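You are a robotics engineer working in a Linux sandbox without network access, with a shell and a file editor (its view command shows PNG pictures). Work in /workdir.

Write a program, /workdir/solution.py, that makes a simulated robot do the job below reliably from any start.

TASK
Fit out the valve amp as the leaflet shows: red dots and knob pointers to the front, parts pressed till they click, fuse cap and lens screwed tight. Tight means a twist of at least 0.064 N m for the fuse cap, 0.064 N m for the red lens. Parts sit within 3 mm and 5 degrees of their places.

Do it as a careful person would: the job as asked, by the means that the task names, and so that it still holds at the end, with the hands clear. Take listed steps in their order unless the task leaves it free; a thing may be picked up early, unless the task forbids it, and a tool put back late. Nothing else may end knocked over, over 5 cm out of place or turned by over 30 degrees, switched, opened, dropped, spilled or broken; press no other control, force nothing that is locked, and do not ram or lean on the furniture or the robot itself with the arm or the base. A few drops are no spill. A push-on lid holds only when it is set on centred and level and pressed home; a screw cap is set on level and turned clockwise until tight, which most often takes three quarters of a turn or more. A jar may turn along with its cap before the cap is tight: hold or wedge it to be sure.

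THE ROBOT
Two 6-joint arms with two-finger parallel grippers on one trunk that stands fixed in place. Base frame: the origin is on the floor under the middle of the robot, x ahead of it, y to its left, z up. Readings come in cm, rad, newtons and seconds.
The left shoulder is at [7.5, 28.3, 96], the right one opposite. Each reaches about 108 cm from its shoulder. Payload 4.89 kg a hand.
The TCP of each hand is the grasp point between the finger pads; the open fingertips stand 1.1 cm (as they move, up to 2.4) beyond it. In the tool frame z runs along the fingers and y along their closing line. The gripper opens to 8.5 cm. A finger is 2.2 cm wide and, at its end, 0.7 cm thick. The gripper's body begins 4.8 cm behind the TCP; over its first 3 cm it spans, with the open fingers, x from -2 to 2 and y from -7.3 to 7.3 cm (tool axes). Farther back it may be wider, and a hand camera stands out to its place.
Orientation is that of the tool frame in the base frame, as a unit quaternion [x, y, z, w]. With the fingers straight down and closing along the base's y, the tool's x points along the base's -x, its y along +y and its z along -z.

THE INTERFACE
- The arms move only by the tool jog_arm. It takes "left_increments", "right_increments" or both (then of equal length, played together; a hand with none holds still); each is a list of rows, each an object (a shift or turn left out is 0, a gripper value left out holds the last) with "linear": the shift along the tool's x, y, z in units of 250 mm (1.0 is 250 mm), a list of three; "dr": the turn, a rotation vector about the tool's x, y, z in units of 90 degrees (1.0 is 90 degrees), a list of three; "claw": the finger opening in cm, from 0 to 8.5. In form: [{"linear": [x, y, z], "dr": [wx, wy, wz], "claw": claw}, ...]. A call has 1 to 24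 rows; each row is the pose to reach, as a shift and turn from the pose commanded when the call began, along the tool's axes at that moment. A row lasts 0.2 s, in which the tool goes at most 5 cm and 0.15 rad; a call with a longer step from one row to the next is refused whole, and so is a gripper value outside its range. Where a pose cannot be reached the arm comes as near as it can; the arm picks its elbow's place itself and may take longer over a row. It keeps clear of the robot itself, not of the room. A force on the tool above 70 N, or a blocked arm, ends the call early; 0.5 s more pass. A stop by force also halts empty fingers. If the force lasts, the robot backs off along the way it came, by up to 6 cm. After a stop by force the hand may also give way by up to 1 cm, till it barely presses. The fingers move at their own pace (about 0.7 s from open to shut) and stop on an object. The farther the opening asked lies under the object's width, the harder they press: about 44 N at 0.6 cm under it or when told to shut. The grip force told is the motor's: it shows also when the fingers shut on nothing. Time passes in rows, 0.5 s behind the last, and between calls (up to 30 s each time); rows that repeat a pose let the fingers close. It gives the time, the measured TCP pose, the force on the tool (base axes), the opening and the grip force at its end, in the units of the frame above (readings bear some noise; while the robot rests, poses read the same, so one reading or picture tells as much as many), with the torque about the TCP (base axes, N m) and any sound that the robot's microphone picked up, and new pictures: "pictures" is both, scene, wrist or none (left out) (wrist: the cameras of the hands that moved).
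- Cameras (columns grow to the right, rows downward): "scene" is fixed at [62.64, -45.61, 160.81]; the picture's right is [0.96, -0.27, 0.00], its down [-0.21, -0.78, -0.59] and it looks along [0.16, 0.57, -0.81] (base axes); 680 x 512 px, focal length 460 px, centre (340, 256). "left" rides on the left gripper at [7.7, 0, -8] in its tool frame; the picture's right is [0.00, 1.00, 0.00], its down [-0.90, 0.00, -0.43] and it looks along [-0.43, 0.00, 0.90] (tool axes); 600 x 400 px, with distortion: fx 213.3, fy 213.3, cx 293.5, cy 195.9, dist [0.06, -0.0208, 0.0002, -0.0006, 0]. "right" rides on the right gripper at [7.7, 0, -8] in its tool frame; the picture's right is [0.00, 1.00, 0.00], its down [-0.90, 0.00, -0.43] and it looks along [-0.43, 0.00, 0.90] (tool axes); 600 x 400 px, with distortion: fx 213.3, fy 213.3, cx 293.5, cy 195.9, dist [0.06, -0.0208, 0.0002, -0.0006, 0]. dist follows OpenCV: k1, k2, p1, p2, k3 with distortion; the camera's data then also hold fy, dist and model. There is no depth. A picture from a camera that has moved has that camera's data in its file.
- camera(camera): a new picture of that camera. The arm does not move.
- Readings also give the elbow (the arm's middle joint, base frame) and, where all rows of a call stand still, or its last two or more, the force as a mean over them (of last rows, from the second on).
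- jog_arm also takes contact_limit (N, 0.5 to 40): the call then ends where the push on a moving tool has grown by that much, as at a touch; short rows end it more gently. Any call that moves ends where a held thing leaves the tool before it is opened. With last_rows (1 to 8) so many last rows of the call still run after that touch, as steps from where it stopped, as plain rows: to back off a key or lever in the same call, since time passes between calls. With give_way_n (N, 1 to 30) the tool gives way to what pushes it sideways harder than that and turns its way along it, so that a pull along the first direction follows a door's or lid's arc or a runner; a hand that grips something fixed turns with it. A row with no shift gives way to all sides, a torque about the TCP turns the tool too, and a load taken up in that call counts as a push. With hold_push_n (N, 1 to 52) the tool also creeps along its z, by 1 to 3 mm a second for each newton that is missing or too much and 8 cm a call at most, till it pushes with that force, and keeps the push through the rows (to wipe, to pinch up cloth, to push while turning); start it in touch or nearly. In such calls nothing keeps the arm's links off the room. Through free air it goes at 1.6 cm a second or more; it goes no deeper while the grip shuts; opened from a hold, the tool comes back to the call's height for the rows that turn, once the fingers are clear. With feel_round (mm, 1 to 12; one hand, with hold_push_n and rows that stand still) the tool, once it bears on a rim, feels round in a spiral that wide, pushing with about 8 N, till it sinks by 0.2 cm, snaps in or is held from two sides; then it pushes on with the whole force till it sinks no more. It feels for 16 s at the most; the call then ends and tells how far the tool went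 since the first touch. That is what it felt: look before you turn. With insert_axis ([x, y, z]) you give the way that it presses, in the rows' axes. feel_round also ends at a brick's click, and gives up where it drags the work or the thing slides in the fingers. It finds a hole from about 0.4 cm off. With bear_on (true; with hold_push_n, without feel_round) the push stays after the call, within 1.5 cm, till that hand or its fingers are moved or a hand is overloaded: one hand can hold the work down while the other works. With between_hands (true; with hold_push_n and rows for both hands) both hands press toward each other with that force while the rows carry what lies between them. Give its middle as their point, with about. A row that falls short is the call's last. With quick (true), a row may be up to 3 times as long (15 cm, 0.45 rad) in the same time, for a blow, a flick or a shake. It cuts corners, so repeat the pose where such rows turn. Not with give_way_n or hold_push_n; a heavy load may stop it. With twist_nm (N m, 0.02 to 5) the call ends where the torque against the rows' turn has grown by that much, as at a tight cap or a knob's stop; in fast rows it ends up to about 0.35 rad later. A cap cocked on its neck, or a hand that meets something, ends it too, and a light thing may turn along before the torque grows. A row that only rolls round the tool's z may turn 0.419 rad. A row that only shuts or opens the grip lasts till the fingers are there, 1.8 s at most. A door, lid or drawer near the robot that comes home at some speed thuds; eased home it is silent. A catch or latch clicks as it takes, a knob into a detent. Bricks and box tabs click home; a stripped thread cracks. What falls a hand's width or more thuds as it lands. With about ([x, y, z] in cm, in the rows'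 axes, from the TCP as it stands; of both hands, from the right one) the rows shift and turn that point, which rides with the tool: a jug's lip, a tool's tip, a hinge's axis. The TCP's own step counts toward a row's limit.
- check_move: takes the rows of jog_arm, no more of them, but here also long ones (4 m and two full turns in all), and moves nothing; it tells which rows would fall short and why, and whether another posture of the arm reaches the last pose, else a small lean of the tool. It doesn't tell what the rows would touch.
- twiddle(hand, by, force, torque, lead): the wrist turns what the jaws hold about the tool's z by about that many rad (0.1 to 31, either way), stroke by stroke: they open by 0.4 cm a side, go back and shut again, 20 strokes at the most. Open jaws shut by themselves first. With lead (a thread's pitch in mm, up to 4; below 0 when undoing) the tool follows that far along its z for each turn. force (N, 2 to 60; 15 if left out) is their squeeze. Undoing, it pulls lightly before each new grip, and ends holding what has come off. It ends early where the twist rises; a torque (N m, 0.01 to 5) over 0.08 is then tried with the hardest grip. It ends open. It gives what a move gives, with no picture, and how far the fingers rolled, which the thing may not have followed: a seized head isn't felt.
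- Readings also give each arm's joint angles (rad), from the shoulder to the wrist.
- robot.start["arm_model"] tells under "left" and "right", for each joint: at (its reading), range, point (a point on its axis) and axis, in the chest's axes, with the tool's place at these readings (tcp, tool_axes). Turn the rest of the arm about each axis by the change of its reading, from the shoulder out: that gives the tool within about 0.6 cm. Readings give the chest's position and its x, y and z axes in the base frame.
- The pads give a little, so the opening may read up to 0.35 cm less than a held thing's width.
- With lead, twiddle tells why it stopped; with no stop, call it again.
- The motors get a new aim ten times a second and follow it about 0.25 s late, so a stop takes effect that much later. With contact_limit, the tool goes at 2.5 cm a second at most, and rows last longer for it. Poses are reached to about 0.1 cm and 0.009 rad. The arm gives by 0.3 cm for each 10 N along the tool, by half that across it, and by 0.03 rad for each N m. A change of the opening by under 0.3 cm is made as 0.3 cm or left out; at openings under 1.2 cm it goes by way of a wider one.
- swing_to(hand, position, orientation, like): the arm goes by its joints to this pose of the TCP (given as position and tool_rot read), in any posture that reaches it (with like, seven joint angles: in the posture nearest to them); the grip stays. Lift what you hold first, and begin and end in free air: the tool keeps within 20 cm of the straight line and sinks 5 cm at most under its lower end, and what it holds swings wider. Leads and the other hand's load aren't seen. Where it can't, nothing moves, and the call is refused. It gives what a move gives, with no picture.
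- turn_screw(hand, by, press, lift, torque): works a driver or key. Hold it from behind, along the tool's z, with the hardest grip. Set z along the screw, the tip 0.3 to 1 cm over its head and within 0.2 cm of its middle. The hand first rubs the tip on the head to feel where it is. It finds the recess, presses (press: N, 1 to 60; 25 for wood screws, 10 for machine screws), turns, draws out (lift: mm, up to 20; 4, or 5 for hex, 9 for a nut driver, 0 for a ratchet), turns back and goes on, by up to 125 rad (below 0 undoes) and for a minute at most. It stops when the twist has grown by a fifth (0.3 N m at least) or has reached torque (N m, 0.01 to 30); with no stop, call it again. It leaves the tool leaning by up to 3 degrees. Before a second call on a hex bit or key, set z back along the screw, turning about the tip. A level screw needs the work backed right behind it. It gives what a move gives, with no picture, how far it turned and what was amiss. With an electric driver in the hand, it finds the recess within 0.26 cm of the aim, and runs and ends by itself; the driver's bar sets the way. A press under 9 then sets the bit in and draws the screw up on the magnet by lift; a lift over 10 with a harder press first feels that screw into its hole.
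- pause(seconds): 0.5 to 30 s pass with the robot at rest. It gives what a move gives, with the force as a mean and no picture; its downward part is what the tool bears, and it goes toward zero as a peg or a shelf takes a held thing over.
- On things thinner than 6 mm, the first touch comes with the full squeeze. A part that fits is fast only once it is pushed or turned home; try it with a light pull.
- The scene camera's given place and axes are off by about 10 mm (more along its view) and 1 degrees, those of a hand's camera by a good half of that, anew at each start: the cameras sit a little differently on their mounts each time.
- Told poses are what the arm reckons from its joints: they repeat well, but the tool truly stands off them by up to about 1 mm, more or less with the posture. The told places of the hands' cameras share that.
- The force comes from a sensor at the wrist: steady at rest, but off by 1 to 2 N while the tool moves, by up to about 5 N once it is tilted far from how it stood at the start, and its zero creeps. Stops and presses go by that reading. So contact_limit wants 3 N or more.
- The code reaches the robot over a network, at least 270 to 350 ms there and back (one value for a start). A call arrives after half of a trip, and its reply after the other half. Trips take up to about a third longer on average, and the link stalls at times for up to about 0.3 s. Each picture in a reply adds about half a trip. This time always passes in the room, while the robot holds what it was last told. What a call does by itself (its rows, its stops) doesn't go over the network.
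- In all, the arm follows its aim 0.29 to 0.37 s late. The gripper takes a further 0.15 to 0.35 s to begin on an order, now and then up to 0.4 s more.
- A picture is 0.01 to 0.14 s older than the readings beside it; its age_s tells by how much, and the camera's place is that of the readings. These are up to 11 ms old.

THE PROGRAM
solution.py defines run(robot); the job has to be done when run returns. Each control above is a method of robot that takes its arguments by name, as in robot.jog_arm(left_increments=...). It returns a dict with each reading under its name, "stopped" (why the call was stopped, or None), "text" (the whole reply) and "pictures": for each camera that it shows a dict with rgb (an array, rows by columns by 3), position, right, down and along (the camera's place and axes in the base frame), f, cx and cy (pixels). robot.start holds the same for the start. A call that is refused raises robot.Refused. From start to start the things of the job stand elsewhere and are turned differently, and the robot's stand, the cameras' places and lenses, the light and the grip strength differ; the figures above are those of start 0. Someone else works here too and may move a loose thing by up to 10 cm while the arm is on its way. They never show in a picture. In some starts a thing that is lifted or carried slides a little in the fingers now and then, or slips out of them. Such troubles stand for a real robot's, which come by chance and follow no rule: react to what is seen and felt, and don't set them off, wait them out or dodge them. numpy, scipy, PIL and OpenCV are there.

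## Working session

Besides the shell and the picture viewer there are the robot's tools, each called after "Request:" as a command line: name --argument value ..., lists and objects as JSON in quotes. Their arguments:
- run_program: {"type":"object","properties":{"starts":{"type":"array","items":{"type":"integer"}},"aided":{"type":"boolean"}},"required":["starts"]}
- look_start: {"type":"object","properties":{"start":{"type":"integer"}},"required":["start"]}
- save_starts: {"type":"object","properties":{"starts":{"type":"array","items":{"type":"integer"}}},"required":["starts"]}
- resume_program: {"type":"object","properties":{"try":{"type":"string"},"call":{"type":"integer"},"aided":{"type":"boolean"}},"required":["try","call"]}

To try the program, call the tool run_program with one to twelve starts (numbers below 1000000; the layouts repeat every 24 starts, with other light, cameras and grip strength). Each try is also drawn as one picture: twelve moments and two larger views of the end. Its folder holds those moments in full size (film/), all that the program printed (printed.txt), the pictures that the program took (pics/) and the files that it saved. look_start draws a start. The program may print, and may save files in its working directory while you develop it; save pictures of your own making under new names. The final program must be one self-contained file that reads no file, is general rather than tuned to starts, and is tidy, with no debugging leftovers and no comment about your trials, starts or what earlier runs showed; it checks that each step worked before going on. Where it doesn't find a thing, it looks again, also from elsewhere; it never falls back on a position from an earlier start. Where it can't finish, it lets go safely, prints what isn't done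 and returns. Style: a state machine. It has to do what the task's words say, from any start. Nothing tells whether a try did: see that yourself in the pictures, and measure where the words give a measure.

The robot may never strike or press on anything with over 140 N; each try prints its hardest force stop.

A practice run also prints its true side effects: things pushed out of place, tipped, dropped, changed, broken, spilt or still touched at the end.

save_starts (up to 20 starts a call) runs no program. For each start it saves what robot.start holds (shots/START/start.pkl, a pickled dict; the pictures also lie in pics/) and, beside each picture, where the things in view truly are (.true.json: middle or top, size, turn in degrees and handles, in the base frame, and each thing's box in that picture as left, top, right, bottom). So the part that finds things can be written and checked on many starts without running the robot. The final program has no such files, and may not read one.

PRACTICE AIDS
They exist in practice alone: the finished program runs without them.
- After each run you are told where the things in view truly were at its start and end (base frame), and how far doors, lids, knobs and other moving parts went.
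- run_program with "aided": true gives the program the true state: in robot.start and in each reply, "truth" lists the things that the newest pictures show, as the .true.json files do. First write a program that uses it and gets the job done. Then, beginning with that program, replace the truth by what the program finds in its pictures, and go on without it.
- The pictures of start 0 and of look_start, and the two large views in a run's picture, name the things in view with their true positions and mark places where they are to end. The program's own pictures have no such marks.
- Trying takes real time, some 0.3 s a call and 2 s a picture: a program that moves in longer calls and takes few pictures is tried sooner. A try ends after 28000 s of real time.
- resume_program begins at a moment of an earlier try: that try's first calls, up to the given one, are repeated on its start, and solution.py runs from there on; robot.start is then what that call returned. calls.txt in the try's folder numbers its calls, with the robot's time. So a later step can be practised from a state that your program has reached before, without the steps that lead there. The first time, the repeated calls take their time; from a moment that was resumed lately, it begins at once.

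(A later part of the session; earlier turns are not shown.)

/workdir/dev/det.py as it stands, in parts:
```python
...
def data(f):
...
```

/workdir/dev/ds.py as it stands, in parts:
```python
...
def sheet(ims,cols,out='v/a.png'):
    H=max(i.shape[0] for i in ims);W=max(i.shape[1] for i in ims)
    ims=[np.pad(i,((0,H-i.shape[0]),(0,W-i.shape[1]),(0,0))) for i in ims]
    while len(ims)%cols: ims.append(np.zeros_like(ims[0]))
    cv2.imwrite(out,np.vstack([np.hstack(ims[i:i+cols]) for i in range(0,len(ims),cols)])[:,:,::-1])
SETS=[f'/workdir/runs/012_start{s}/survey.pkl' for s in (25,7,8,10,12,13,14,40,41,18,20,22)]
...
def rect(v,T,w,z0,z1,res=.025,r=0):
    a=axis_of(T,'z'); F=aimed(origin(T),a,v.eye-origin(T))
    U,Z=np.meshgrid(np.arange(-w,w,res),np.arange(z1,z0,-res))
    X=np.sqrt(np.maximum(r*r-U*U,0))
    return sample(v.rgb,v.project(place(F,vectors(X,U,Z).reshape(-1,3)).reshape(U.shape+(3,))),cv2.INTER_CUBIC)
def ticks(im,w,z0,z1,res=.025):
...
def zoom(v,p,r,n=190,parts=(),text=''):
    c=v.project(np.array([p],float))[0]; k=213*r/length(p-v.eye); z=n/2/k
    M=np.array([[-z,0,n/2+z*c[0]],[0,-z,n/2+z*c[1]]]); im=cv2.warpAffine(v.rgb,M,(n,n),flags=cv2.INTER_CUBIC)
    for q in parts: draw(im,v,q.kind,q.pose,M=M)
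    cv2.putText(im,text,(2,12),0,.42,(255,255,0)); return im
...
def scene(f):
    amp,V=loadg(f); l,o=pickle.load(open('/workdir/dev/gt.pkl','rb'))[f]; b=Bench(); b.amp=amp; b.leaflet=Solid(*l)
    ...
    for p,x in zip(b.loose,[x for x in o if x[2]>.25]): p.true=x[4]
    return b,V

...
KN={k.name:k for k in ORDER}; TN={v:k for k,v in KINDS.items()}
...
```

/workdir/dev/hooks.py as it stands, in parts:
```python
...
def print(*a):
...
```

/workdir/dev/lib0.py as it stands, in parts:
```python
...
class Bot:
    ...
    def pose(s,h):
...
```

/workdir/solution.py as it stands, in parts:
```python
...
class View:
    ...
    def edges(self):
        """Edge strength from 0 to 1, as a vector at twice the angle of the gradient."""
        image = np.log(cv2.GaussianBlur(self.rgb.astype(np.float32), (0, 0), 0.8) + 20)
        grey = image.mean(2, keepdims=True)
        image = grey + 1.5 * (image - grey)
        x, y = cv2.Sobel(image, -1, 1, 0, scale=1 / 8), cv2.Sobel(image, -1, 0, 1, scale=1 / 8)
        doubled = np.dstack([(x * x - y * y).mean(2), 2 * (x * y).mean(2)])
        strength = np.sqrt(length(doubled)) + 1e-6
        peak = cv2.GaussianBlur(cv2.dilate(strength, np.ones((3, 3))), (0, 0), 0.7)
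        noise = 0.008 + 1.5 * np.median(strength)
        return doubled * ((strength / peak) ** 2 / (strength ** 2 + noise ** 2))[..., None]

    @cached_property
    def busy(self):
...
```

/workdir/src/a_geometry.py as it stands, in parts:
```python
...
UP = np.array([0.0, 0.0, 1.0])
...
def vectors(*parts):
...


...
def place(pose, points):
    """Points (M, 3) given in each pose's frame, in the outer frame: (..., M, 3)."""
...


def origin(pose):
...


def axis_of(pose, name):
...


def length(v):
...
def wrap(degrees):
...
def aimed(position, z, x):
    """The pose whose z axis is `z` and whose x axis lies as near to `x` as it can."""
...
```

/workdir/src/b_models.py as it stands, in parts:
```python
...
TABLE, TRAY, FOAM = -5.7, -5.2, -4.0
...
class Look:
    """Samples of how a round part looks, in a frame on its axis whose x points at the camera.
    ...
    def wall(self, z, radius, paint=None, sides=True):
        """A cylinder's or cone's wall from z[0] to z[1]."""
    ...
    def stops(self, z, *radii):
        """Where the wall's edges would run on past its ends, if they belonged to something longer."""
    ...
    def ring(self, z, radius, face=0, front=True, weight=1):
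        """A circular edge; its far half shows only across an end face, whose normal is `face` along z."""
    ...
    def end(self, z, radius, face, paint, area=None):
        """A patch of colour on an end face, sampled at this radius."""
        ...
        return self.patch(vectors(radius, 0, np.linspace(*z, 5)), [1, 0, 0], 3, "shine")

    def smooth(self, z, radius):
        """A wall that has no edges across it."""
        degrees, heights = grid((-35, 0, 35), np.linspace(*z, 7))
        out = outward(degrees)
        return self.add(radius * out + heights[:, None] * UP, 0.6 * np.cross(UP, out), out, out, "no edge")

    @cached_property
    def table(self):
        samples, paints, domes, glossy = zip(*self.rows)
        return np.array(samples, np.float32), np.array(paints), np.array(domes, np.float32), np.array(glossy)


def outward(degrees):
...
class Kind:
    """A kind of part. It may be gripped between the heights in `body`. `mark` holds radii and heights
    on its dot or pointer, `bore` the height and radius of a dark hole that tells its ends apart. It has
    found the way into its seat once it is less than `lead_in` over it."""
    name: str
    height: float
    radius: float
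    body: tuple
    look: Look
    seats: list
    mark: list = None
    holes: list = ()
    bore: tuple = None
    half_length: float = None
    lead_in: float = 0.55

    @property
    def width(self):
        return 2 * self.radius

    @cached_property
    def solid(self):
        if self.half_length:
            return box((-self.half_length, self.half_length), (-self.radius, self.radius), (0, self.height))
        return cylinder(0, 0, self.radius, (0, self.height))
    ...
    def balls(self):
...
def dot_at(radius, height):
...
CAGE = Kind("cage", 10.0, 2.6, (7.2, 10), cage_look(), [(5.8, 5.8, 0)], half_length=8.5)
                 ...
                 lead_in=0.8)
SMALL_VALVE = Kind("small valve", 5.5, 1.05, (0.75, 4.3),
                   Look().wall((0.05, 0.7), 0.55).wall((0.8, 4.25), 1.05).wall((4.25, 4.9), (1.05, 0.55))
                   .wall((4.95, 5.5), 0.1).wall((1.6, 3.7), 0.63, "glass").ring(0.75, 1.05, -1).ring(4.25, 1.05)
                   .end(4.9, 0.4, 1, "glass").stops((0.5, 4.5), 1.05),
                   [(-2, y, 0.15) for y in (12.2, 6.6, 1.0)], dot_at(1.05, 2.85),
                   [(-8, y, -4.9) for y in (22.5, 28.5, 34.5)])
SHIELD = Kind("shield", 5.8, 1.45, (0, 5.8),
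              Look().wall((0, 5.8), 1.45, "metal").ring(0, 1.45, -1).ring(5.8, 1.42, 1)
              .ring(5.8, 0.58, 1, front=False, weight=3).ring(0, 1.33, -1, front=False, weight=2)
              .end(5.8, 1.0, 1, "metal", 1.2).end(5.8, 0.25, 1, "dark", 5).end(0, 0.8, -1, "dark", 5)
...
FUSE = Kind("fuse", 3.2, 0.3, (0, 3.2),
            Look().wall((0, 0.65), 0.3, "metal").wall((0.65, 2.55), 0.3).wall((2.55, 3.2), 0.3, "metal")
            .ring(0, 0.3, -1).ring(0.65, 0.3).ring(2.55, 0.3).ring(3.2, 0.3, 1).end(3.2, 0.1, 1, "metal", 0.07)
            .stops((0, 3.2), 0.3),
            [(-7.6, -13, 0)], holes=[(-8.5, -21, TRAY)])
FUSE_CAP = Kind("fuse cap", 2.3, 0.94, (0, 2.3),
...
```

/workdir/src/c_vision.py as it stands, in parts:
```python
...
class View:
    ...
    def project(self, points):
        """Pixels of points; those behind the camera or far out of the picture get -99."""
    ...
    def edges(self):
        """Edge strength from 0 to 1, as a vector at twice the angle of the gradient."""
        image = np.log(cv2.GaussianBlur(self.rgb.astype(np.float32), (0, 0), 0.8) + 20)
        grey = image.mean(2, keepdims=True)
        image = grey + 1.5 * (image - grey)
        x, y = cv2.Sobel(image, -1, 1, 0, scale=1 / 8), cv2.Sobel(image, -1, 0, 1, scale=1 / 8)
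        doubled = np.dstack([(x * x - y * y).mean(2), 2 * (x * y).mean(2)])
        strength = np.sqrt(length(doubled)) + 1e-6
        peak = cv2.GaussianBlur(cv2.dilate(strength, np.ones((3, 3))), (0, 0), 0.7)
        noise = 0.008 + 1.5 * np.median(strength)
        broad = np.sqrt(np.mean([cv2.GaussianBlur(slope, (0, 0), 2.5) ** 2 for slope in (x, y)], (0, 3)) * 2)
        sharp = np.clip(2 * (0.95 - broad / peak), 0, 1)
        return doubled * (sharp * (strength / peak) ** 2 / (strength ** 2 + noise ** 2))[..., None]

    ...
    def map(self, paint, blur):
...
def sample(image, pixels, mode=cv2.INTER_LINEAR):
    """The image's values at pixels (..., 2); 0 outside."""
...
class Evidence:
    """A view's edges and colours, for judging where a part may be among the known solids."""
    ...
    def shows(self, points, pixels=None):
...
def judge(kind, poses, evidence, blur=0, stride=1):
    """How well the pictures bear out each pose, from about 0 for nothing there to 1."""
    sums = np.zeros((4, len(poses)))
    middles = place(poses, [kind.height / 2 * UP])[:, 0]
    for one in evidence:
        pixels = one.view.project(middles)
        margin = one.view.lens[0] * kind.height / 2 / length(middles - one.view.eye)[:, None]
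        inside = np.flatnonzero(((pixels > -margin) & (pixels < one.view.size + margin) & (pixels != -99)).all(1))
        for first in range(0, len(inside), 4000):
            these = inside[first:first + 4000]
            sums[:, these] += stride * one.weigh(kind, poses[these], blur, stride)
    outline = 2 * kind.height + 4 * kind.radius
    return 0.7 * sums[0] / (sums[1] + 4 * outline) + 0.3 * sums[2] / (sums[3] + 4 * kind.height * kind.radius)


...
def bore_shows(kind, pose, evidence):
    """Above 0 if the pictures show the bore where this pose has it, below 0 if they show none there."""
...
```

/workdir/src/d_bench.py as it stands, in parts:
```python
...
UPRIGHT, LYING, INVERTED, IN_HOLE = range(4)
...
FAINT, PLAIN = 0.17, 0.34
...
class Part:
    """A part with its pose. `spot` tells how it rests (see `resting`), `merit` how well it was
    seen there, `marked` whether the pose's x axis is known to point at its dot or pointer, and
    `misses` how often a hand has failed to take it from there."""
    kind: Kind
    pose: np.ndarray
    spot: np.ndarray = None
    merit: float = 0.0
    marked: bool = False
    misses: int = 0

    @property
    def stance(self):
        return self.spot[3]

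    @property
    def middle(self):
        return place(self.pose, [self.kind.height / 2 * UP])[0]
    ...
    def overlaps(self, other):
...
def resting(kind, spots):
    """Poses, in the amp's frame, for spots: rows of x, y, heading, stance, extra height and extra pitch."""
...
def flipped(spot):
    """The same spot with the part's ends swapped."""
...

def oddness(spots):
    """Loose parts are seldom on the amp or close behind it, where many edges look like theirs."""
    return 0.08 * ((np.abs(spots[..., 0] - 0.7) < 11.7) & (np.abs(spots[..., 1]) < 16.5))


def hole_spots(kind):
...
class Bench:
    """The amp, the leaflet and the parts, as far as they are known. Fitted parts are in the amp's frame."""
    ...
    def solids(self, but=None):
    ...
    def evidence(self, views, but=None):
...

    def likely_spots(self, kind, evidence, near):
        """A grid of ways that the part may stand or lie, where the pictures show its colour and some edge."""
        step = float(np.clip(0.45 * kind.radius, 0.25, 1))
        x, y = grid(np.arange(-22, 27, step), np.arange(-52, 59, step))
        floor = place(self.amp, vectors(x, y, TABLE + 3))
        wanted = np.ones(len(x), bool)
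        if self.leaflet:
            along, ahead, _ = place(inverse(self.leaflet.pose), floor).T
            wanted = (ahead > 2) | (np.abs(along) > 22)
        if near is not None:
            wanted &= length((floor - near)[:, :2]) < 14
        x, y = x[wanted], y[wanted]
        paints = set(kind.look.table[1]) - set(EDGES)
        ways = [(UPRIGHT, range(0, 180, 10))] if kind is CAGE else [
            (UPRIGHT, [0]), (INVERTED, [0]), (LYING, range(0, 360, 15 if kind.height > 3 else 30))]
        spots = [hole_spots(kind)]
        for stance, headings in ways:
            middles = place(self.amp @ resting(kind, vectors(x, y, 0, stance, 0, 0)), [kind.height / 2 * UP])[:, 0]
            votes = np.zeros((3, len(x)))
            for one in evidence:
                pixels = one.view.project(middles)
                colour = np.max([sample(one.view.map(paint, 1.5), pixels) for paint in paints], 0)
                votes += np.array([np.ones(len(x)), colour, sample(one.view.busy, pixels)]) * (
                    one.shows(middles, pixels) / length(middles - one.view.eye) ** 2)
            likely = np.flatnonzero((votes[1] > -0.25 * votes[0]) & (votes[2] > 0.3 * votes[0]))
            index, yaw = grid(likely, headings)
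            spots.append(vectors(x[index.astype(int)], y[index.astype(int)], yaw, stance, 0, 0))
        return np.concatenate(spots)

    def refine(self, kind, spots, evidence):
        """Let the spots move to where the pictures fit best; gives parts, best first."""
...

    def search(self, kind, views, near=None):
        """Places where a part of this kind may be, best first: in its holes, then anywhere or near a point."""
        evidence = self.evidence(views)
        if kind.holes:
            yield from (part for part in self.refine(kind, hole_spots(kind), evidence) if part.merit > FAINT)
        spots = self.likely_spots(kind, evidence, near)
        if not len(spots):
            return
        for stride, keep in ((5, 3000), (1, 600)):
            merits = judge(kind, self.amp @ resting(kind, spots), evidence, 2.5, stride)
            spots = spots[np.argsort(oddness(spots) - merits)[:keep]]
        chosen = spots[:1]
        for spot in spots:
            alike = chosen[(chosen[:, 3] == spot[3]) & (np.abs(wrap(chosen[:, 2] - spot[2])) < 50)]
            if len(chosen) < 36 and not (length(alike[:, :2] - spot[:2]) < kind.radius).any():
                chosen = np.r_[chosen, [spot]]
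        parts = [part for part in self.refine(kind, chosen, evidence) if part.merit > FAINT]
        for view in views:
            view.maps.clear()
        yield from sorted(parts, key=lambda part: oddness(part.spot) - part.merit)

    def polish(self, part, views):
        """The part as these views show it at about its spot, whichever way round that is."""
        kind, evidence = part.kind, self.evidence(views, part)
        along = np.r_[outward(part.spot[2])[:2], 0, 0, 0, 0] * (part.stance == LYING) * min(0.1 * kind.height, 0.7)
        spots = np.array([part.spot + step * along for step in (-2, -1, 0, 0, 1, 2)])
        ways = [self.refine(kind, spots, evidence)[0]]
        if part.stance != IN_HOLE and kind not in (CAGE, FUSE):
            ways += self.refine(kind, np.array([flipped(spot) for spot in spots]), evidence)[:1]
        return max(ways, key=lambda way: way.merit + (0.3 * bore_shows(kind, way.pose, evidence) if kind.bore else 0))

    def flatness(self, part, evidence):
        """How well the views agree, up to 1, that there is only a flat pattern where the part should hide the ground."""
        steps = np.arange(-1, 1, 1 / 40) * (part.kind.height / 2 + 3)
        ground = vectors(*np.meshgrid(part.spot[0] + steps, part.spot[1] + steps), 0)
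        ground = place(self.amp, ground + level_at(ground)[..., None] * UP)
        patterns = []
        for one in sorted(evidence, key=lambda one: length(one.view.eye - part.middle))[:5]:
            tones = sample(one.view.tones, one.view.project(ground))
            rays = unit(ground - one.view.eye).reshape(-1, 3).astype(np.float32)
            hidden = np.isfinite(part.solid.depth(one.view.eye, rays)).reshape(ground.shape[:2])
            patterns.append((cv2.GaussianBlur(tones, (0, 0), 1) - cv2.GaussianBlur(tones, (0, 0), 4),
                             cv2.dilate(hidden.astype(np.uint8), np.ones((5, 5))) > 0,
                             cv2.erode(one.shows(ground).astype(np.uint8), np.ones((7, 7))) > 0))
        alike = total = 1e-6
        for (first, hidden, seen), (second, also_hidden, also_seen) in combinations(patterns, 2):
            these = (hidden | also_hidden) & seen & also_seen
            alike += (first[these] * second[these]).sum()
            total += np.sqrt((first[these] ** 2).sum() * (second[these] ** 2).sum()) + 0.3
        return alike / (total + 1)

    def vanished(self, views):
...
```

```bash
cd /workdir && python - <<'E'
s=open('src/d_bench.py').read()
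s=s.replace('''        parts = [part for part in self.refine(kind, chosen, evidence) if part.merit > FAINT]
        for view in views:
            view.maps.clear()
        yield from sorted(parts, key=lambda part: oddness(part.spot) - part.merit)
''','''        parts = [self.doubted(part, evidence) for part in self.refine(kind, chosen, evidence) if part.merit > FAINT]
        for view in views:
            view.maps.clear()
        yield from sorted((part for part in parts if part.merit > FAINT), key=lambda part: oddness(part.spot) - part.merit)
''')
s=s.replace('''        return max(ways, key=lambda way: way.merit + (0.3 * bore_shows(kind, way.pose, evidence) if kind.bore else 0))
''','''        best = max(ways, key=lambda way: way.merit + (0.3 * bore_shows(kind, way.pose, evidence) if kind.bore else 0))
        return best if kind is CAGE or best.stance == IN_HOLE else self.doubted(best, evidence)
''')
s=s.replace('''    def flatness(self, part, evidence):
        """How well the views agree, up to 1, that there is only a flat pattern where the part should hide the ground."""
''','''    def doubted(self, part, evidence):
        """The part with less merit, if the views agree on a flat pattern where it should hide the ground."""
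''').replace('''        return alike / (total + 1)
''','''        return replace(part, merit=part.merit - 0.5 * max(alike / (total + 1) - 0.55, 0))
''')
open('src/d_bench.py','w').write(s)
s=open('src/c_vision.py').read()
s=s.replace("np.clip(2 * (0.95","np.clip(SHARP * (0.95")+"\nSHARP=2\n"
open('src/c_vision.py','w').write(s)
E
time MORE=1 timeout 570 python dev/det.py shield
```

```text
shield      28/20 30/18 34/0 33/0 33/25 35/0 35/18 37/0 23/18 MISS30/20 34/23 27/20 37/19 30/17 28/0 37/17 29/0 33/0
real	0m56.438s
user	1m45.134s
sys	0m1.977s
```

```bash
cd /workdir && (for c in "SHARP=2" "SHARP=3.5"; do echo $c; MORE=1 python dev/det.py capacitor,small_valve,fuse_cap,lens,knob,rectifier,power_valve,cage,fuse "$c"; done) > /tmp/det.txt 2>&1; cat /tmp/det.txt
```

```text
SHARP=2
capacitor   29/0 30/0 32/0 28/0 28/18 29/0 22/0 28/0 24/0 34/0 30/0 27/0 29/0 29/0 26/0 27/0 29/0 27/0
small valve 18/19@11,31 MISS25/21 21/21@19,11 24/20 21/22@19,25 25/18 22/0 25/23 23/0 20/18 19/0 20/19@-19,36 17/0 21/21@19,24 21/17 18/0 21/18 20/0
fuse cap    51/0 53/23 55/0 50/0 51/0 52/25 51/25 47/19 52/0 52/37 51/0 49/18 54/0 52/0 46/0 52/0 46/0 53/0
lens        43/29 40/36 36/36@11,6 33/44@11,3 39/34 35/45@11,7 40/41@11,-3 40/42@11,6 33/30 39/32 40/41@11,6 39/49@11,4 MISS0/38@-4,-31 36/36@-3,-31 39/39@11,3 37/36@11,-1 41/43@11,8 40/45@11,6
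knob        39/22 41/33 41/25 43/20 43/26 39/31 43/34 47/19 44/26 41/25 40/25 41/38 39/0 42/26 40/28 35/0 38/27 38/32
rectifier   37/0 38/0 37/0 33/0 25/0 36/0 35/0 36/0 39/0 36/0 36/0 33/0 32/0 28/19 37/0 32/0 37/18 35/0
power valve 39/0 37/18 35/0 36/0 32/17 37/0 36/20 34/20 38/0 35/0 36/0 34/24 31/0 34/0 36/19 29/0 36/19 32/23
cage        49/0 50/0 47/0 47/0 45/0 45/0 50/0 46/0 48/0 50/0 46/0 50/0 44/0 45/0 46/0 46/0 42/0 46/0
fuse        20/30@21,13 28/23 29/22 29/23 28/27 31/27 29/26 28/27@12,37 26/31@12,25 25/28@11,17 28/28@18,22 27/31@21,25 19/29@11,18 25/30@12,37 22/29@21,26 22/27@11,18 25/28@21,25 21/30@12,37
SHARP=3.5
capacitor   30/0 32/0 33/0 29/0 31/21 30/0 25/0 30/0 26/0 36/0 31/0 28/0 31/0 32/0 27/0 29/0 29/0 29/0
small valve MISS25/21 MISS28/22 23/21 27/21 25/22 28/18 23/18 28/22 24/17 23/18 21/0 21/20@-19,36 19/0 24/22 22/0 20/0 22/0 24/17
fuse cap    51/0 54/23 55/0 51/0 52/0 52/26 52/25 48/20 53/0 53/38 51/0 50/20 54/0 53/0 46/0 53/0 47/0 53/0
lens        43/29 41/47@11,4 36/39@11,6 33/43@11,2 39/45@11,5 35/43@11,7 40/41@11,-3 41/39@11,5 34/29 40/35 41/40@11,7 40/48@11,4 44/38 22/39@-3,-31 40/39@11,5 37/35@11,-2 42/41@10,-15 40/42@11,8
knob        40/20 41/34 42/32 44/23 43/27 39/29 44/34 47/19 45/28 42/27 40/26 42/39 39/0 42/27 40/29 35/19 39/32 39/33
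rectifier   39/0 40/0 38/0 34/0 27/0 37/0 37/0 38/0 40/0 38/0 37/0 34/0 33/0 30/19 38/0 34/0 39/19 36/0
power valve 41/0 39/17 37/0 39/0 35/18 39/0 39/18 36/22 40/0 38/0 37/0 35/24 33/0 36/0 38/21 31/0 37/19 34/21
cage        50/0 50/0 48/0 49/0 46/0 46/0 52/0 47/0 50/0 51/0 47/0 51/0 44/0 46/0 47/0 47/0 43/0 46/0
fuse        20/29@21,12 29/23 29/25 29/24 28/26@10,25 31/28 29/27 28/26 26/25@11,17 25/29@10,25 29/25 27/32@21,25 20/29@11,17 24/25@11,17 22/29@21,25 22/29@11,18 24/29@21,25 22/27@11,17
```

```bash
cd /workdir && python dev/shields.py "SHARP=99;mk(3,2)" "SHARP=99;mk(4,3)" "SHARP=2;mk(3,2)"; MORE=1 python dev/det.py shield,small_valve,capacitor,fuse,lens "SHARP=99"
```

```text
> shield SHARP=99;mk(3,2)
  ly 56 m 26(219) 26 29 31 31 med0.38 | err 52(205) 32(219) 20 20 15 med0.09 | flip -1(193) -0 0 2 2 | bore 4(118) 7 12 14 15
  st 9 m 30(220) 30 31 32 33 med0.33 | err 19(220) 8 8 7 6 med0.06 | flip 13(220) 20 20 20 21 | bore 7(220) 151 152 160 162
  false 25 26(173) 20 19 17 17
> shield SHARP=99;mk(4,3)
  ly 56 m 23(133) 26 31 32 32 med0.40 | err 34(219) 20 19 16 14 med0.08 | flip -3(133) -1 2 3 4 | bore -2(118) 10 11 14 17
  st 9 m 32(225) 32 32 34 34 med0.34 | err 18(220) 9 9 7 7 med0.07 | flip 17(220) 18 18 19 20 | bore 7(220) 151 152 159 163
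  false 25 26(173) 21 18 18 16
> shield SHARP=2;mk(3,2)
  ly 56 m 22(205) 24 29 31 31 med0.36 | err 45(205) 22 19 16 15 med0.08 | flip -1(205) 0 2 2 3 | bore -19(120) 7 8 12 13
  st 9 m 28(225) 29 30 32 33 med0.33 | err 18(220) 11 9 8 7 med0.07 | flip 13(220) 20 20 21 22 | bore 8(220) 152 152 160 162
  false 25 24(173) 22 20 18 17
shield      31/18 32/17 35/0 35/0 35/23 32/0 33/20 39/0 21/0 MISS30/21 35/19 28/20 39/19 34/0 28/0 37/18 28/0 32/0
small valve 18/18@22,8 MISS28/22 23/21 26/21 26/23 27/0 23/19 28/22 24/17 23/17 21/0 21/20@-19,36 19/0 25/21 22/19 20/0 22/18 25/18
capacitor   30/0 34/0 33/0 30/0 31/0 31/0 24/0 30/0 30/0 33/0 30/0 26/0 30/0 32/0 28/0 30/0 28/0 29/0
fuse        20/29@21,13 29/23 29/23 29/24 27/26 31/28 29/32@10,25 28/23 26/30@12,25 25/31@10,25 29/29@18,22 26/32@21,25 20/30@11,17 24/30@12,37 23/28@21,25 22/29@11,18 25/30@21,25 21/27@11,18
lens        43/23 40/43@11,3 36/39@11,6 33/45@11,7 40/35 35/38@11,7 41/39 41/40@11,-13 35/29 40/39@11,1 41/40@11,7 40/47@11,4 44/38 21/36@-3,-31 40/45@11,4 37/35@11,-2 42/37 41/42@11,6
```

```bash
cd /workdir && python - <<'E'
s=open('src/c_vision.py').read()
s=s.replace("\nSHARP=2\n","")
a=s.index("        broad = np.sqrt(np.mean("); b=s.index("    @cached_property\n    def busy")
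s=s[:a]+"        return doubled * ((strength / peak) ** 2 / (strength ** 2 + noise ** 2))[..., None]\n\n"+s[b:]
open('src/c_vision.py','w').write(s)
s=open('src/b_models.py').read()
s=s.replace("front=False, weight=3).ring(0, 1.33, -1, front=False, weight=2)","front=False, weight=4).ring(0, 1.33, -1, front=False, weight=2.5)")
open('src/b_models.py','w').write(s)
E
cat > dev/sv.py <<'E'
exec(open('dev/ds.py').read())
ims=[]
for f in SETS:
    g,V=scene(f)
    for p in g.loose:
        if p.kind is SMALL_VALVE and p.stance!=IN_HOLE:
            W=sorted([v for v in V if v.d['name']!='scene' and Evidence(v,[]).shows(p.middle[None])[0]],key=lambda v:length(v.eye-p.middle))
            print(f[-20:],p.spot.round(1),[round(length(v.eye-p.middle)) for v in W[:5]])
            ims+= [zoom(W[0],p.middle,4,200,text=f[-14:-11]),zoom(W[4],p.middle,4,200)]
sheet(ims,6)
E
python dev/sv.py
```

```text
2_start25/survey.pkl [-11.8  27.5  17.1   1.    0.1   2.4] [15, 15, 17, 17, 17]
12_start7/survey.pkl [  -5.2   17.7 -156.     1.    -0.2   -6.7] [16, 16, 17, 18, 19]
```

View /workdir/v/a.png

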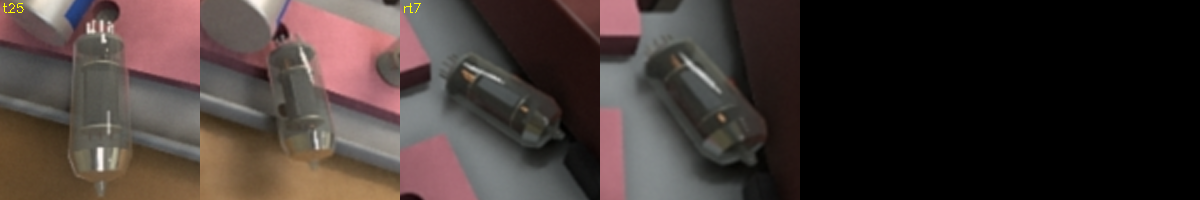

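```bash
cd /workdir && cat > dev/learn.py <<'E'
exec(open('dev/ds.py').read())
kind=KN[sys.argv[1].replace('_',' ')]
Z=np.arange(-.1,kind.height+.3,.08); R=np.arange(0.05,kind.radius+.35,.06)
def resp(v,ev,P,S):
    px=v.project(P); x,y=np.moveaxis(v.project(P+.1*S)-px,-1,0); sq=x*x+y*y+1e-9; f=sample(v.edges,px)
    return np.clip((f[...,0]*(y*y-x*x)-f[...,1]*2*x*y)/sq,-.5,1), ev.shows(P,px)*np.sqrt(sq)
acc={k:np.zeros((2,len(Z),len(R))) for k in ('wall','ring','far')}; col=np.zeros((2,len(Z),len(R),3)); cw=np.zeros((len(Z),len(R)))
for f in SETS:
    g,V=scene(f)
    for p in g.loose:
        if p.kind is not kind: continue
        for v in V:
            if v.d['name']=='scene' or length(v.eye-p.middle)>32 or v.project(p.middle[None]).min()<10: continue
            ev=Evidence(v,g.solids(p)); F=aimed(origin(p.pose),axis_of(p.pose,'z'),v.eye-origin(p.pose)); z,r=np.meshgrid(Z,R,indexing='ij')
            def add(k,P,S):
                a,w=resp(v,ev,place(F,P.reshape(-1,3)),S@F[:3,:3].T); acc[k]+=np.array([a*w,w]).reshape(2,*z.shape)
            for s in (-1,1):
                add('wall',vectors(0,s*r,z),UP)
                P=place(F,vectors(0,s*r,z).reshape(-1,3)); w=ev.shows(P).reshape(z.shape); t=sample(v.tones,v.project(P)).reshape(*z.shape,3); col+=np.array([t,t*t])*w[...,None]; cw+=w
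            for d in (-50,-20,20,50):
                o=outward(d); add('ring',r[...,None]*o+z[...,None]*UP,np.cross(UP,o)); add('far',-r[...,None]*o+z[...,None]*UP,np.cross(UP,o))
ims=[]
for k,a in acc.items():
    m=a[0]/(a[1]+1e-6)*(a[1]>.05*a[1].max()); ims.append(cv2.applyColorMap(np.clip(m*400+40,0,255).astype(np.uint8),cv2.COLORMAP_TURBO)[::-1,:,::-1])
    from scipy.ndimage import maximum_filter
    pk=np.argwhere((m==maximum_filter(m,5))&(m>.15)); print(k,*['z%.2f r%.2f %.2f;'%(Z[i],R[j],m[i,j]) for i,j in sorted(pk.tolist(),key=lambda t:-m[t[0],t[1]])[:10]])
mean=col[0]/(cw[...,None]+1e-6); sd=np.sqrt(np.maximum(col[1]/(cw[...,None]+1e-6)-mean**2,0))
for z in np.arange(.5,kind.height,.5):
    i=np.argmin(abs(Z-z)); print(z,mean[i,3].round(2),sd[i,3].round(2))
ims=[cv2.resize(np.ascontiguousarray(i),None,fx=8,fy=8,interpolation=0) for i in ims]
for im in ims:
    for z in range(int(kind.height)+1): cv2.putText(im,str(z),(2,int((Z[-1]-z)/.08*8)+8),0,.4,(255,255,255))
sheet(ims,3)
E
python dev/learn.py small_valve
```

```text
wall z0.94 r0.95 0.54; z4.22 r1.01 0.51; z3.58 r1.01 0.50; z2.22 r1.01 0.49; z2.70 r0.59 0.37; z3.66 r0.71 0.24;
ring z0.70 r0.95 0.50; z4.46 r1.01 0.23; z3.98 r0.83 0.21; z5.02 r0.77 0.17; z1.82 r0.53 0.16;
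far z4.94 r0.83 0.40;
0.5 [-0.44  0.09  0.06] [0.18 0.09 0.05]
1.0 [-0.46  0.1   0.07] [0.21 0.15 0.03]
1.5 [-0.56  0.14  0.06] [0.22 0.2  0.04]
2.0 [-0.62  0.13  0.05] [0.23 0.12 0.05]
2.5 [-0.6   0.12  0.06] [0.25 0.1  0.06]
3.0 [-0.53  0.09  0.09] [0.25 0.09 0.07]
3.5 [-0.48  0.05  0.12] [0.23 0.06 0.07]
4.0 [-0.36  0.03  0.13] [0.22 0.03 0.05]
4.5 [-0.24  0.01  0.12] [0.22 0.02 0.05]
5.0 [-0.04  0.02  0.12] [0.31 0.03 0.06]
```

View /workdir/v/a.png

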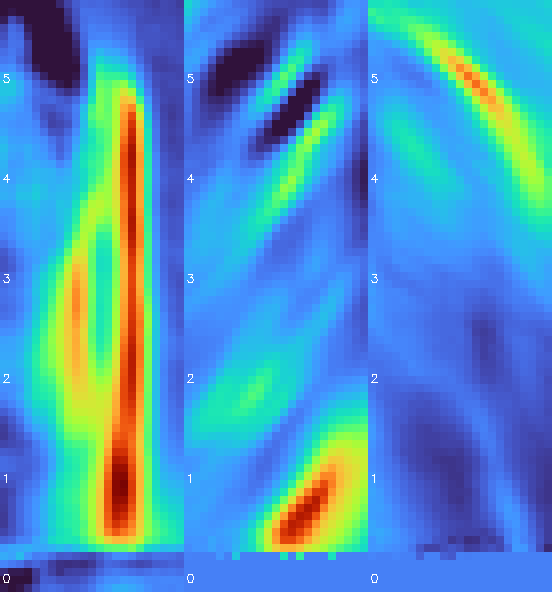

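```bash
cd /workdir && cat > dev/svt.py <<'E'
exec(open('dev/det.py').read().split("exec(sys.argv[2]")[0])
import os
exec("def data"+open('dev/det.py').read().split("def data")[1].split("def job")[0])
F=SETS+['017_start0','017_start12','018_start22']
def job(a):
    f,code=a; SMALL_VALVE.look=eval(code); g,S,T=data(f); b=Bench(); b.amp=g.amp; b.leaflet=g.leaflet; b.loose=[p for p in g.loose if p.kind not in (SMALL_VALVE,FUSE)]
    ev=b.evidence(S); C=[c for k,c in T if k is SMALL_VALVE]; ok=lambda p:min(length(p.middle-c) for c in C)<1
    H=b.refine(SMALL_VALVE,hole_spots(SMALL_VALVE),ev); out=[]
    global FAINT; FAINT=.1
    for p in b.search(SMALL_VALVE,S):
        if not any(p.overlaps(q) for q in out+b.loose): out.append(p)
    ly=[p for p in g.loose if p.kind is SMALL_VALVE and p.stance==LYING]; cl=[]
    if ly:
        V=scene(f)[1]; W=[v for v in V if 'target' in v.d and length(v.eye-ly[0].middle)<20][:3]; q=b.polish(ly[0],W); cl=[q.merit,q.merit-b.refine(SMALL_VALVE,np.array([flipped(q.spot)]*6),b.evidence(W))[0].merit]
    return [p.merit for p in H if ok(p)],[p.merit for p in H if not ok(p)],[p.merit for p in out if ok(p) and p.stance!=IN_HOLE],[p.merit-oddness(p.spot) for p in out if not ok(p)][:1],cl
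for code in sys.argv[1:]:
    with Pool(2) as p: R=p.map(job,[(f,code) for f in F],1)
    A=[sum((r[i] for r in R),[]) for i in range(5)]; s=lambda x:' '.join('%.0f'%(100*v) for v in x)
    print('hole',s(sorted(A[0])[:4]),'med',s([np.median(A[0])]),'| empty',s(A[1]),'| lying',s(A[2]),'| false',s(sorted(A[3])[::-1][:6]),'| close,flip',s(A[4]),flush=True)
E
B='Look().wall((0.8,4.25),1.02).wall((1.6,3.7),0.6,"glass").ring(0.72,0.98,-1)'
time python dev/svt.py 'SMALL_VALVE.look' "$B.wall((0.05,0.7),0.55).wall((4.25,4.9),(1.05,0.55)).ring(4.9,0.75,1,False).end(4.9,0.4,1,'glass').stops((0.5,4.5),1.05)" "$B.dome(4.15,1.02,'glass').stops((0.5,4.5),1.05)" "$B.dome(4.15,1.02,'glass').wall((0.05,0.7),0.55).ring(3.9,0.85).stops((0.5,4.5),1.05,0.6)"
```

```text
hole 19 21 21 21 med 28 | empty -12 -10 | lying 17 14 | false 25 23 22 20 20 20 | close,flip 16 0 18 -1
hole 21 21 23 24 med 30 | empty -12 -13 | lying 19 14 | false 27 25 23 23 22 20 | close,flip 18 1 17 -4
hole 23 24 24 26 med 35 | empty -14 -15 | lying 22 17 | false 30 23 23 21 21 21 | close,flip 20 0 22 -3
hole 21 22 23 24 med 32 | empty -15 -13 | lying 19 14 | false 20 18 18 18 17 17 | close,flip 19 -0 18 -4
real	2m46.334s
user	4m57.121s
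sys	0m4.601s
```

```bash
cd /workdir && cat > dev/sv.py <<'E'
exec(open('dev/ds.py').read())
ims=[]
for f in SETS[:2]:
    g,V=scene(f)
    for p in g.loose:
        if p.kind is SMALL_VALVE and p.stance!=IN_HOLE:
            W=sorted([v for v in V if v.d['name']!='scene' and Evidence(v,[]).shows(p.middle[None])[0]],key=lambda v:length(v.eye-p.middle))
            print(f[-20:],p.spot.round(1),[round(length(v.eye-p.middle)) for v in W[:10]],p.true,p.middle.round(2))
            ims+= [ticks(rect(w,p.pose,1.7,-1,6.5,.022),1.7,-1,6.5,.022) for w in W[:8]]
sheet(ims,8)
E
python dev/sv.py
```

```text
2_start25/survey.pkl [-11.8  27.5  17.1   1.    0.1   2.4] [15, 15, 17, 17, 17, 19, 23, 29, 29, 29] [69.7 41.  76.4] [69.7  41.   76.41]
12_start7/survey.pkl [  -5.2   17.7 -156.     1.    -0.2   -6.7] [16, 16, 17, 18, 19, 21, 23, 24, 25, 26] [71.2 21.2 75.5] [71.22 21.2  75.36]
```

View /workdir/v/a.png

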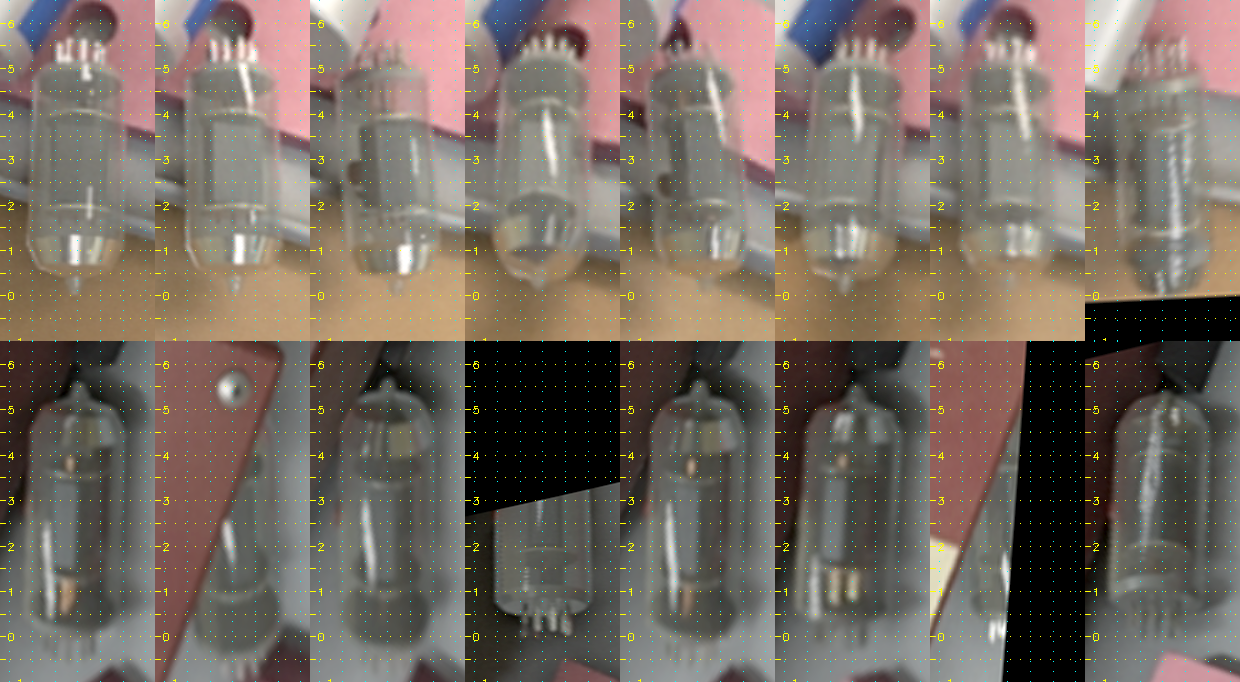

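```bash
cd /workdir && cat > dev/svd.py <<'E'
exec(open('dev/ds.py').read())
from itertools import combinations
S=[]
for f,sg in zip(SETS[:2],(-1,1)):
    g,V=scene(f); p=[p for p in g.loose if p.kind is SMALL_VALVE and p.stance==LYING][0]
    if sg<0: p.spot=flipped(p.spot)
    W=sorted([v for v in V if v.d['name']!='scene' and Evidence(v,g.solids(p)).shows(p.balls[:,:3]+.5*UP).mean()>.5],key=lambda v:length(v.eye-p.middle))
    S.append((g,p,W[:5],[v for v in V if 'target' not in v.d]))
def base(pins=1,mica=1,tip=1,get=1):
    L=Look().wall((0.8,4.4),1.03).wall((4.4,5.05),(1.03,0.72)).wall((1.7,3.7),0.6,"glass").ring(0.72,1.0,-1).ring(5.05,0.7,1).end(5,0.4,1,'glass').stops((0.5,4.5),1.05)
    if tip: L.wall((5.05,5.5),(0.22,0.05))
    for r in (.15,.35,.55)[3-pins:]: L.wall((0.05,0.6),r)
    if mica: L.ring(1.7,.85,weight=mica).ring(3.7,.85,weight=mica)
    if get: L.ring(4.25,.95,weight=get)
    return L
for code in sys.argv[1:]:
    SMALL_VALVE.look=eval(code); out=[]
    for g,p,W,A in S:
        for U in (W[:3],W[2:5],W[::2],A):
            ev=g.evidence(U,p); al=np.r_[outward(p.spot[2])[:2],0,0,0,0]*.3
            sp=np.array([p.spot+s*al for s in (-2,-1,0,0,1,2)])
            a=g.refine(SMALL_VALVE,sp,ev)[0]; b=g.refine(SMALL_VALVE,np.array([flipped(s) for s in sp]),ev)[0]
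            out.append('%.0f/%+.0f(%.1f)'%(100*a.merit,100*(a.merit-b.merit),length((a.middle-p.true)[:2])))
    print(code[:40].ljust(40),*out,flush=True)
E
python dev/svd.py SMALL_VALVE.look "base()" "base(3)" "base(3,0)" "base(3,0,0)" "base(3,0,1,0)" "base(3,1,1,2)" "base(3,0,1,1).wall((4.3,4.95),(.75,.55)).wall((4.3,4.95),(.45,.33)).wall((4.3,4.95),(.15,.11))"
```

```text
SMALL_VALVE.look                         19/+0(0.5) 20/+0(0.4) 21/-1(0.5) 19/-1(0.4) 24/+4(0.3) 21/+2(0.1) 20/+2(0.0) 27/+2(0.7)
base()                                   19/+3(0.1) 21/+2(0.2) 20/+1(0.2) 18/-1(0.2) 22/+6(0.1) 18/+3(0.0) 18/+3(0.0) 23/+1(0.7)
base(3)                                  18/+1(0.1) 19/+1(1.2) 20/-0(0.2) 17/-2(0.2) 21/+2(0.1) 18/+3(0.0) 18/+4(0.0) 22/-1(0.7)
base(3,0)                                18/-2(0.1) 20/-1(0.2) 21/-2(0.2) 19/-1(0.2) 21/+0(0.1) 19/+1(0.2) 18/+1(0.7) 24/-0(0.7)
base(3,0,0)                              20/-1(0.2) 21/-1(0.2) 22/-1(0.2) 20/-1(0.2) 21/+2(0.1) 20/+3(0.0) 17/-1(0.0) 25/+0(0.7)
base(3,0,1,0)                            20/-2(0.2) 21/-2(0.2) 22/-1(0.2) 21/-1(0.2) 21/+1(0.0) 21/+3(0.2) 19/+1(0.0) 25/-2(0.7)
base(3,1,1,2)                            18/+1(0.1) 19/-0(0.2) 19/-1(0.2) 17/-1(0.4) 20/+2(0.1) 18/+3(0.0) 17/+3(0.0) 22/+0(1.2)
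base(3,0,1,1).wall((4.3,4.95),(.75,.55)) 19/-1(0.1) 19/-2(0.2) 22/-1(0.2) 20/-1(0.2) 20/+1(0.2) 20/+4(0.3) 17/+0(0.0) 24/-1(0.8)
```

```bash
cd /workdir && python dev/svd.py "base()" "base().add(vectors(0,[-.55,-.4,.4,.55],5.35),.4*UP,UP,-UP,'no edge')" "base(1,2)" "base(1,1.5,1,0)" "base(1,1.5).wall((5.05,5.5),(0.22,0.05)).wall((4.4,5.05),(1.03,0.72))"  "base(1,1.5).wall((5.05,5.5),(0.22,0.05)).wall((4.4,5.05),(1.03,0.72)).ring(0.72,1.0,-1).wall((0.05,0.6),.55)" "base(0,1.5)" "base(0,1.5).wall((0.05,0.6),.45,'metal')"
```

```text
base()                                   19/+2(0.1) 20/+2(0.2) 20/-0(0.2) 18/-1(0.2) 22/+5(0.1) 19/+4(0.0) 17/+2(0.0) 23/+1(0.1)
base().add(vectors(0,[-.55,-.4,.4,.55],5 19/+3(0.1) 20/+2(0.2) 20/+1(0.2) 17/-1(0.2) 22/+3(0.1) 18/+2(0.0) 18/+3(0.0) 23/+1(0.1)
base(1,2)                                19/+4(0.1) 19/+2(0.2) 21/+3(0.1) 17/-1(0.4) 22/+6(0.1) 18/+3(0.0) 18/+5(0.0) 21/+1(0.6)
base(1,1.5,1,0)                          19/+3(0.1) 20/+0(0.2) 20/+0(0.2) 18/-2(0.2) 22/+5(0.0) 18/+3(0.0) 19/+4(0.0) 23/+0(0.1)
base(1,1.5).wall((5.05,5.5),(0.22,0.05)) 20/+5(0.1) 20/+2(1.1) 21/+2(0.1) 18/-1(0.2) 22/+6(0.1) 18/+3(0.0) 18/+2(0.0) 24/+2(0.1)
base(1,1.5).wall((5.05,5.5),(0.22,0.05)) 20/+4(0.0) 20/+1(0.2) 20/-0(0.1) 18/-2(0.4) 22/+6(0.0) 18/+2(0.1) 19/+5(0.0) 23/+1(0.1)
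base(0,1.5)                              19/+3(0.1) 20/+2(0.2) 20/+0(0.1) 18/-0(0.5) 22/+5(0.0) 17/+1(0.1) 17/+2(0.1) 24/+2(0.1)
base(0,1.5).wall((0.05,0.6),.45,'metal') 18/+2(0.1) 18/-1(0.2) 18/-0(0.1) 15/-1(0.1) 24/+8(0.1) 18/+3(0.0) 19/+7(0.0) 23/+2(0.1)
```

```bash
cd /workdir && python - <<'E'
s=open('src/b_models.py').read()
a=s.index('SMALL_VALVE = Kind('); b=s.index('SHIELD = Kind(')
s=s[:a]+'''SMALL_VALVE = Kind("small valve", 5.5, 1.05, (0.75, 4.3),
                   Look().wall((0.05, 0.6), 0.55).wall((0.8, 4.4), 1.03).wall((4.4, 5.05), (1.03, 0.72))
                   .wall((5.05, 5.5), (0.22, 0.05)).wall((1.7, 3.7), 0.6, "glass").ring(0.72, 1.0, -1)
                   .ring(1.7, 0.85, weight=2).ring(3.7, 0.85, weight=2).ring(4.25, 0.95).ring(5.05, 0.7, 1)
                   .end(5.0, 0.4, 1, "glass").stops((0.5, 4.5), 1.05),
                   [(-2, y, 0.15) for y in (12.2, 6.6, 1.0)], dot_at(1.05, 2.85),
                   [(-8, y, -4.9) for y in (22.5, 28.5, 34.5)], gain=1.4)
'''+s[b:]
s=s.replace("holes=[(-8.5, -21, TRAY)])","holes=[(-8.5, -21, TRAY)], gain=1.2)")
s=s.replace('''found the way into its seat once it is less than `lead_in` over it."""''','''found the way into its seat once it is less than `lead_in` over it. `gain` makes up for faint glass."""''')
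s=s.replace("    lead_in: float = 0.55\n","    lead_in: float = 0.55\n    gain: float = 1.0\n")
open('src/b_models.py','w').write(s)

s=open('src/c_vision.py').read()
s=s.replace('''    outline = 2 * kind.height + 4 * kind.radius
    return 0.7 * sums[0] / (sums[1] + 4 * outline) + 0.3 * sums[2] / (sums[3] + 4 * kind.height * kind.radius)
''','''    outline, face = 2 * kind.height + 4 * kind.radius, kind.height * kind.radius
    return kind.gain * (0.7 * sums[0] / (sums[1] + 4 * outline) + 0.3 * sums[2] / (sums[3] + 4 * face))
''')
open('src/c_vision.py','w').write(s)

s=open('src/d_bench.py').read()
s=s.replace('''    """A part with its pose. `spot` tells how it rests (see `resting`), `merit` how well it was
    seen there, `marked` whether the pose's x axis is known to point at its dot or pointer, and
    `misses` how often a hand has failed to take it from there."""''','''    """A part with its pose. `spot` tells how it rests (see `resting`), `merit` how well it was seen
    there, `lead` how much better than with its ends swapped, `marked` whether the pose's x axis is known
    to point at its dot or pointer, and `misses` how often a hand has failed to take it from there."""''')
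s=s.replace("    merit: float = 0.0\n","    merit: float = 0.0\n    lead: float = 1.0\n")
s=s.replace('''def oddness(spots):
    """Loose parts are seldom on the amp or close behind it, where many edges look like theirs."""
    return 0.08 * ((np.abs(spots[..., 0] - 0.7) < 11.7) & (np.abs(spots[..., 1]) < 16.5))
''','''def oddness(kind, spots):
    """Loose parts are seldom on the amp or close behind it, or far from the holes that they come in."""
    astray = np.min([length(spots[..., :2] - hole[:2]) for hole in kind.holes] or [0], 0)
    return 0.1 * ((np.abs(spots[..., 0] - 0.7) < 11.7) & (np.abs(spots[..., 1]) < 16.5)) + 0.004 * astray
''')
s=s.replace("oddness(spots) - merits","oddness(kind, spots) - merits")
a=s.index("    def likely_spots"); 
s=s.replace("def likely_spots(self, kind, evidence, near):","def likely_spots(self, kind, evidence, near, reach):").replace("wanted &= length((floor - near)[:, :2]) < 14","wanted &= length((floor - near)[:, :2]) < reach")
a=s.index("    def search("); b=s.index("    def doubted(")
s=s[:a]+'''    def in_holes(self, kind, views):
        """The parts of this kind that stand in their holes."""
        parts = self.refine(kind, hole_spots(kind), self.evidence(views)) if kind.holes else []
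        return [part for part in parts if part.merit > 0.8 * FAINT]

    def search(self, kind, views, near=None, reach=14, but=None):
        """Places where a part of this kind may be, the likeliest first: anywhere, or near a point."""
        evidence = self.evidence(views, but)
        spots = self.likely_spots(kind, evidence, near, reach)
        if not len(spots):
            return []
        for stride, keep in ((5, 3000), (1, 600)):
            merits = judge(kind, self.amp @ resting(kind, spots), evidence, 2.5, stride)
            spots = spots[np.argsort(oddness(kind, spots) - merits)[:keep]]
        chosen = spots[:1]
        for spot in spots:
            alike = chosen[(chosen[:, 3] == spot[3]) & (np.abs(wrap(chosen[:, 2] - spot[2])) < 50)]
            if len(chosen) < min(3 * reach, 36) and not (length(alike[:, :2] - spot[:2]) < kind.radius).any():
                chosen = np.r_[chosen, [spot]]
        parts = [self.doubted(part, evidence) for part in self.refine(kind, chosen, evidence) if part.merit > FAINT]
        for view in views:
            view.maps.clear()
        parts = [part for part in parts if part.merit > FAINT]
        return sorted(parts, key=lambda part: oddness(kind, part.spot) - part.merit)

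    def polish(self, part, views, but=None):
        """The part as these views show it at about its spot, whichever way round that is."""
        kind, evidence = part.kind, self.evidence(views, but or part)
        along = np.r_[outward(part.spot[2])[:2], 0, 0, 0, 0] * (part.stance == LYING) * min(0.1 * kind.height, 0.7)
        spots = np.array([part.spot + step * along for step in (-2, -1, 0, 0, 1, 2)])
        ways = [self.refine(kind, spots, evidence)[0]]
        if part.stance == IN_HOLE or kind in (CAGE, FUSE):
            return ways[0]
        ways += self.refine(kind, np.array([flipped(spot) for spot in spots]), evidence)[:1]
        merits = [way.merit + (0.3 * bore_shows(kind, way.pose, evidence) if kind.bore else 0) for way in ways]
        return replace(self.doubted(ways[np.argmax(merits)], evidence), lead=np.ptp(merits))

'''+s[b:]
s=s.replace("spots = [hole_spots(kind)]\n","spots = []\n")
open('src/d_bench.py','w').write(s)
E
grep -n "spots = \[\]" src/d_bench.py
```

```text
182:        spots = []
```

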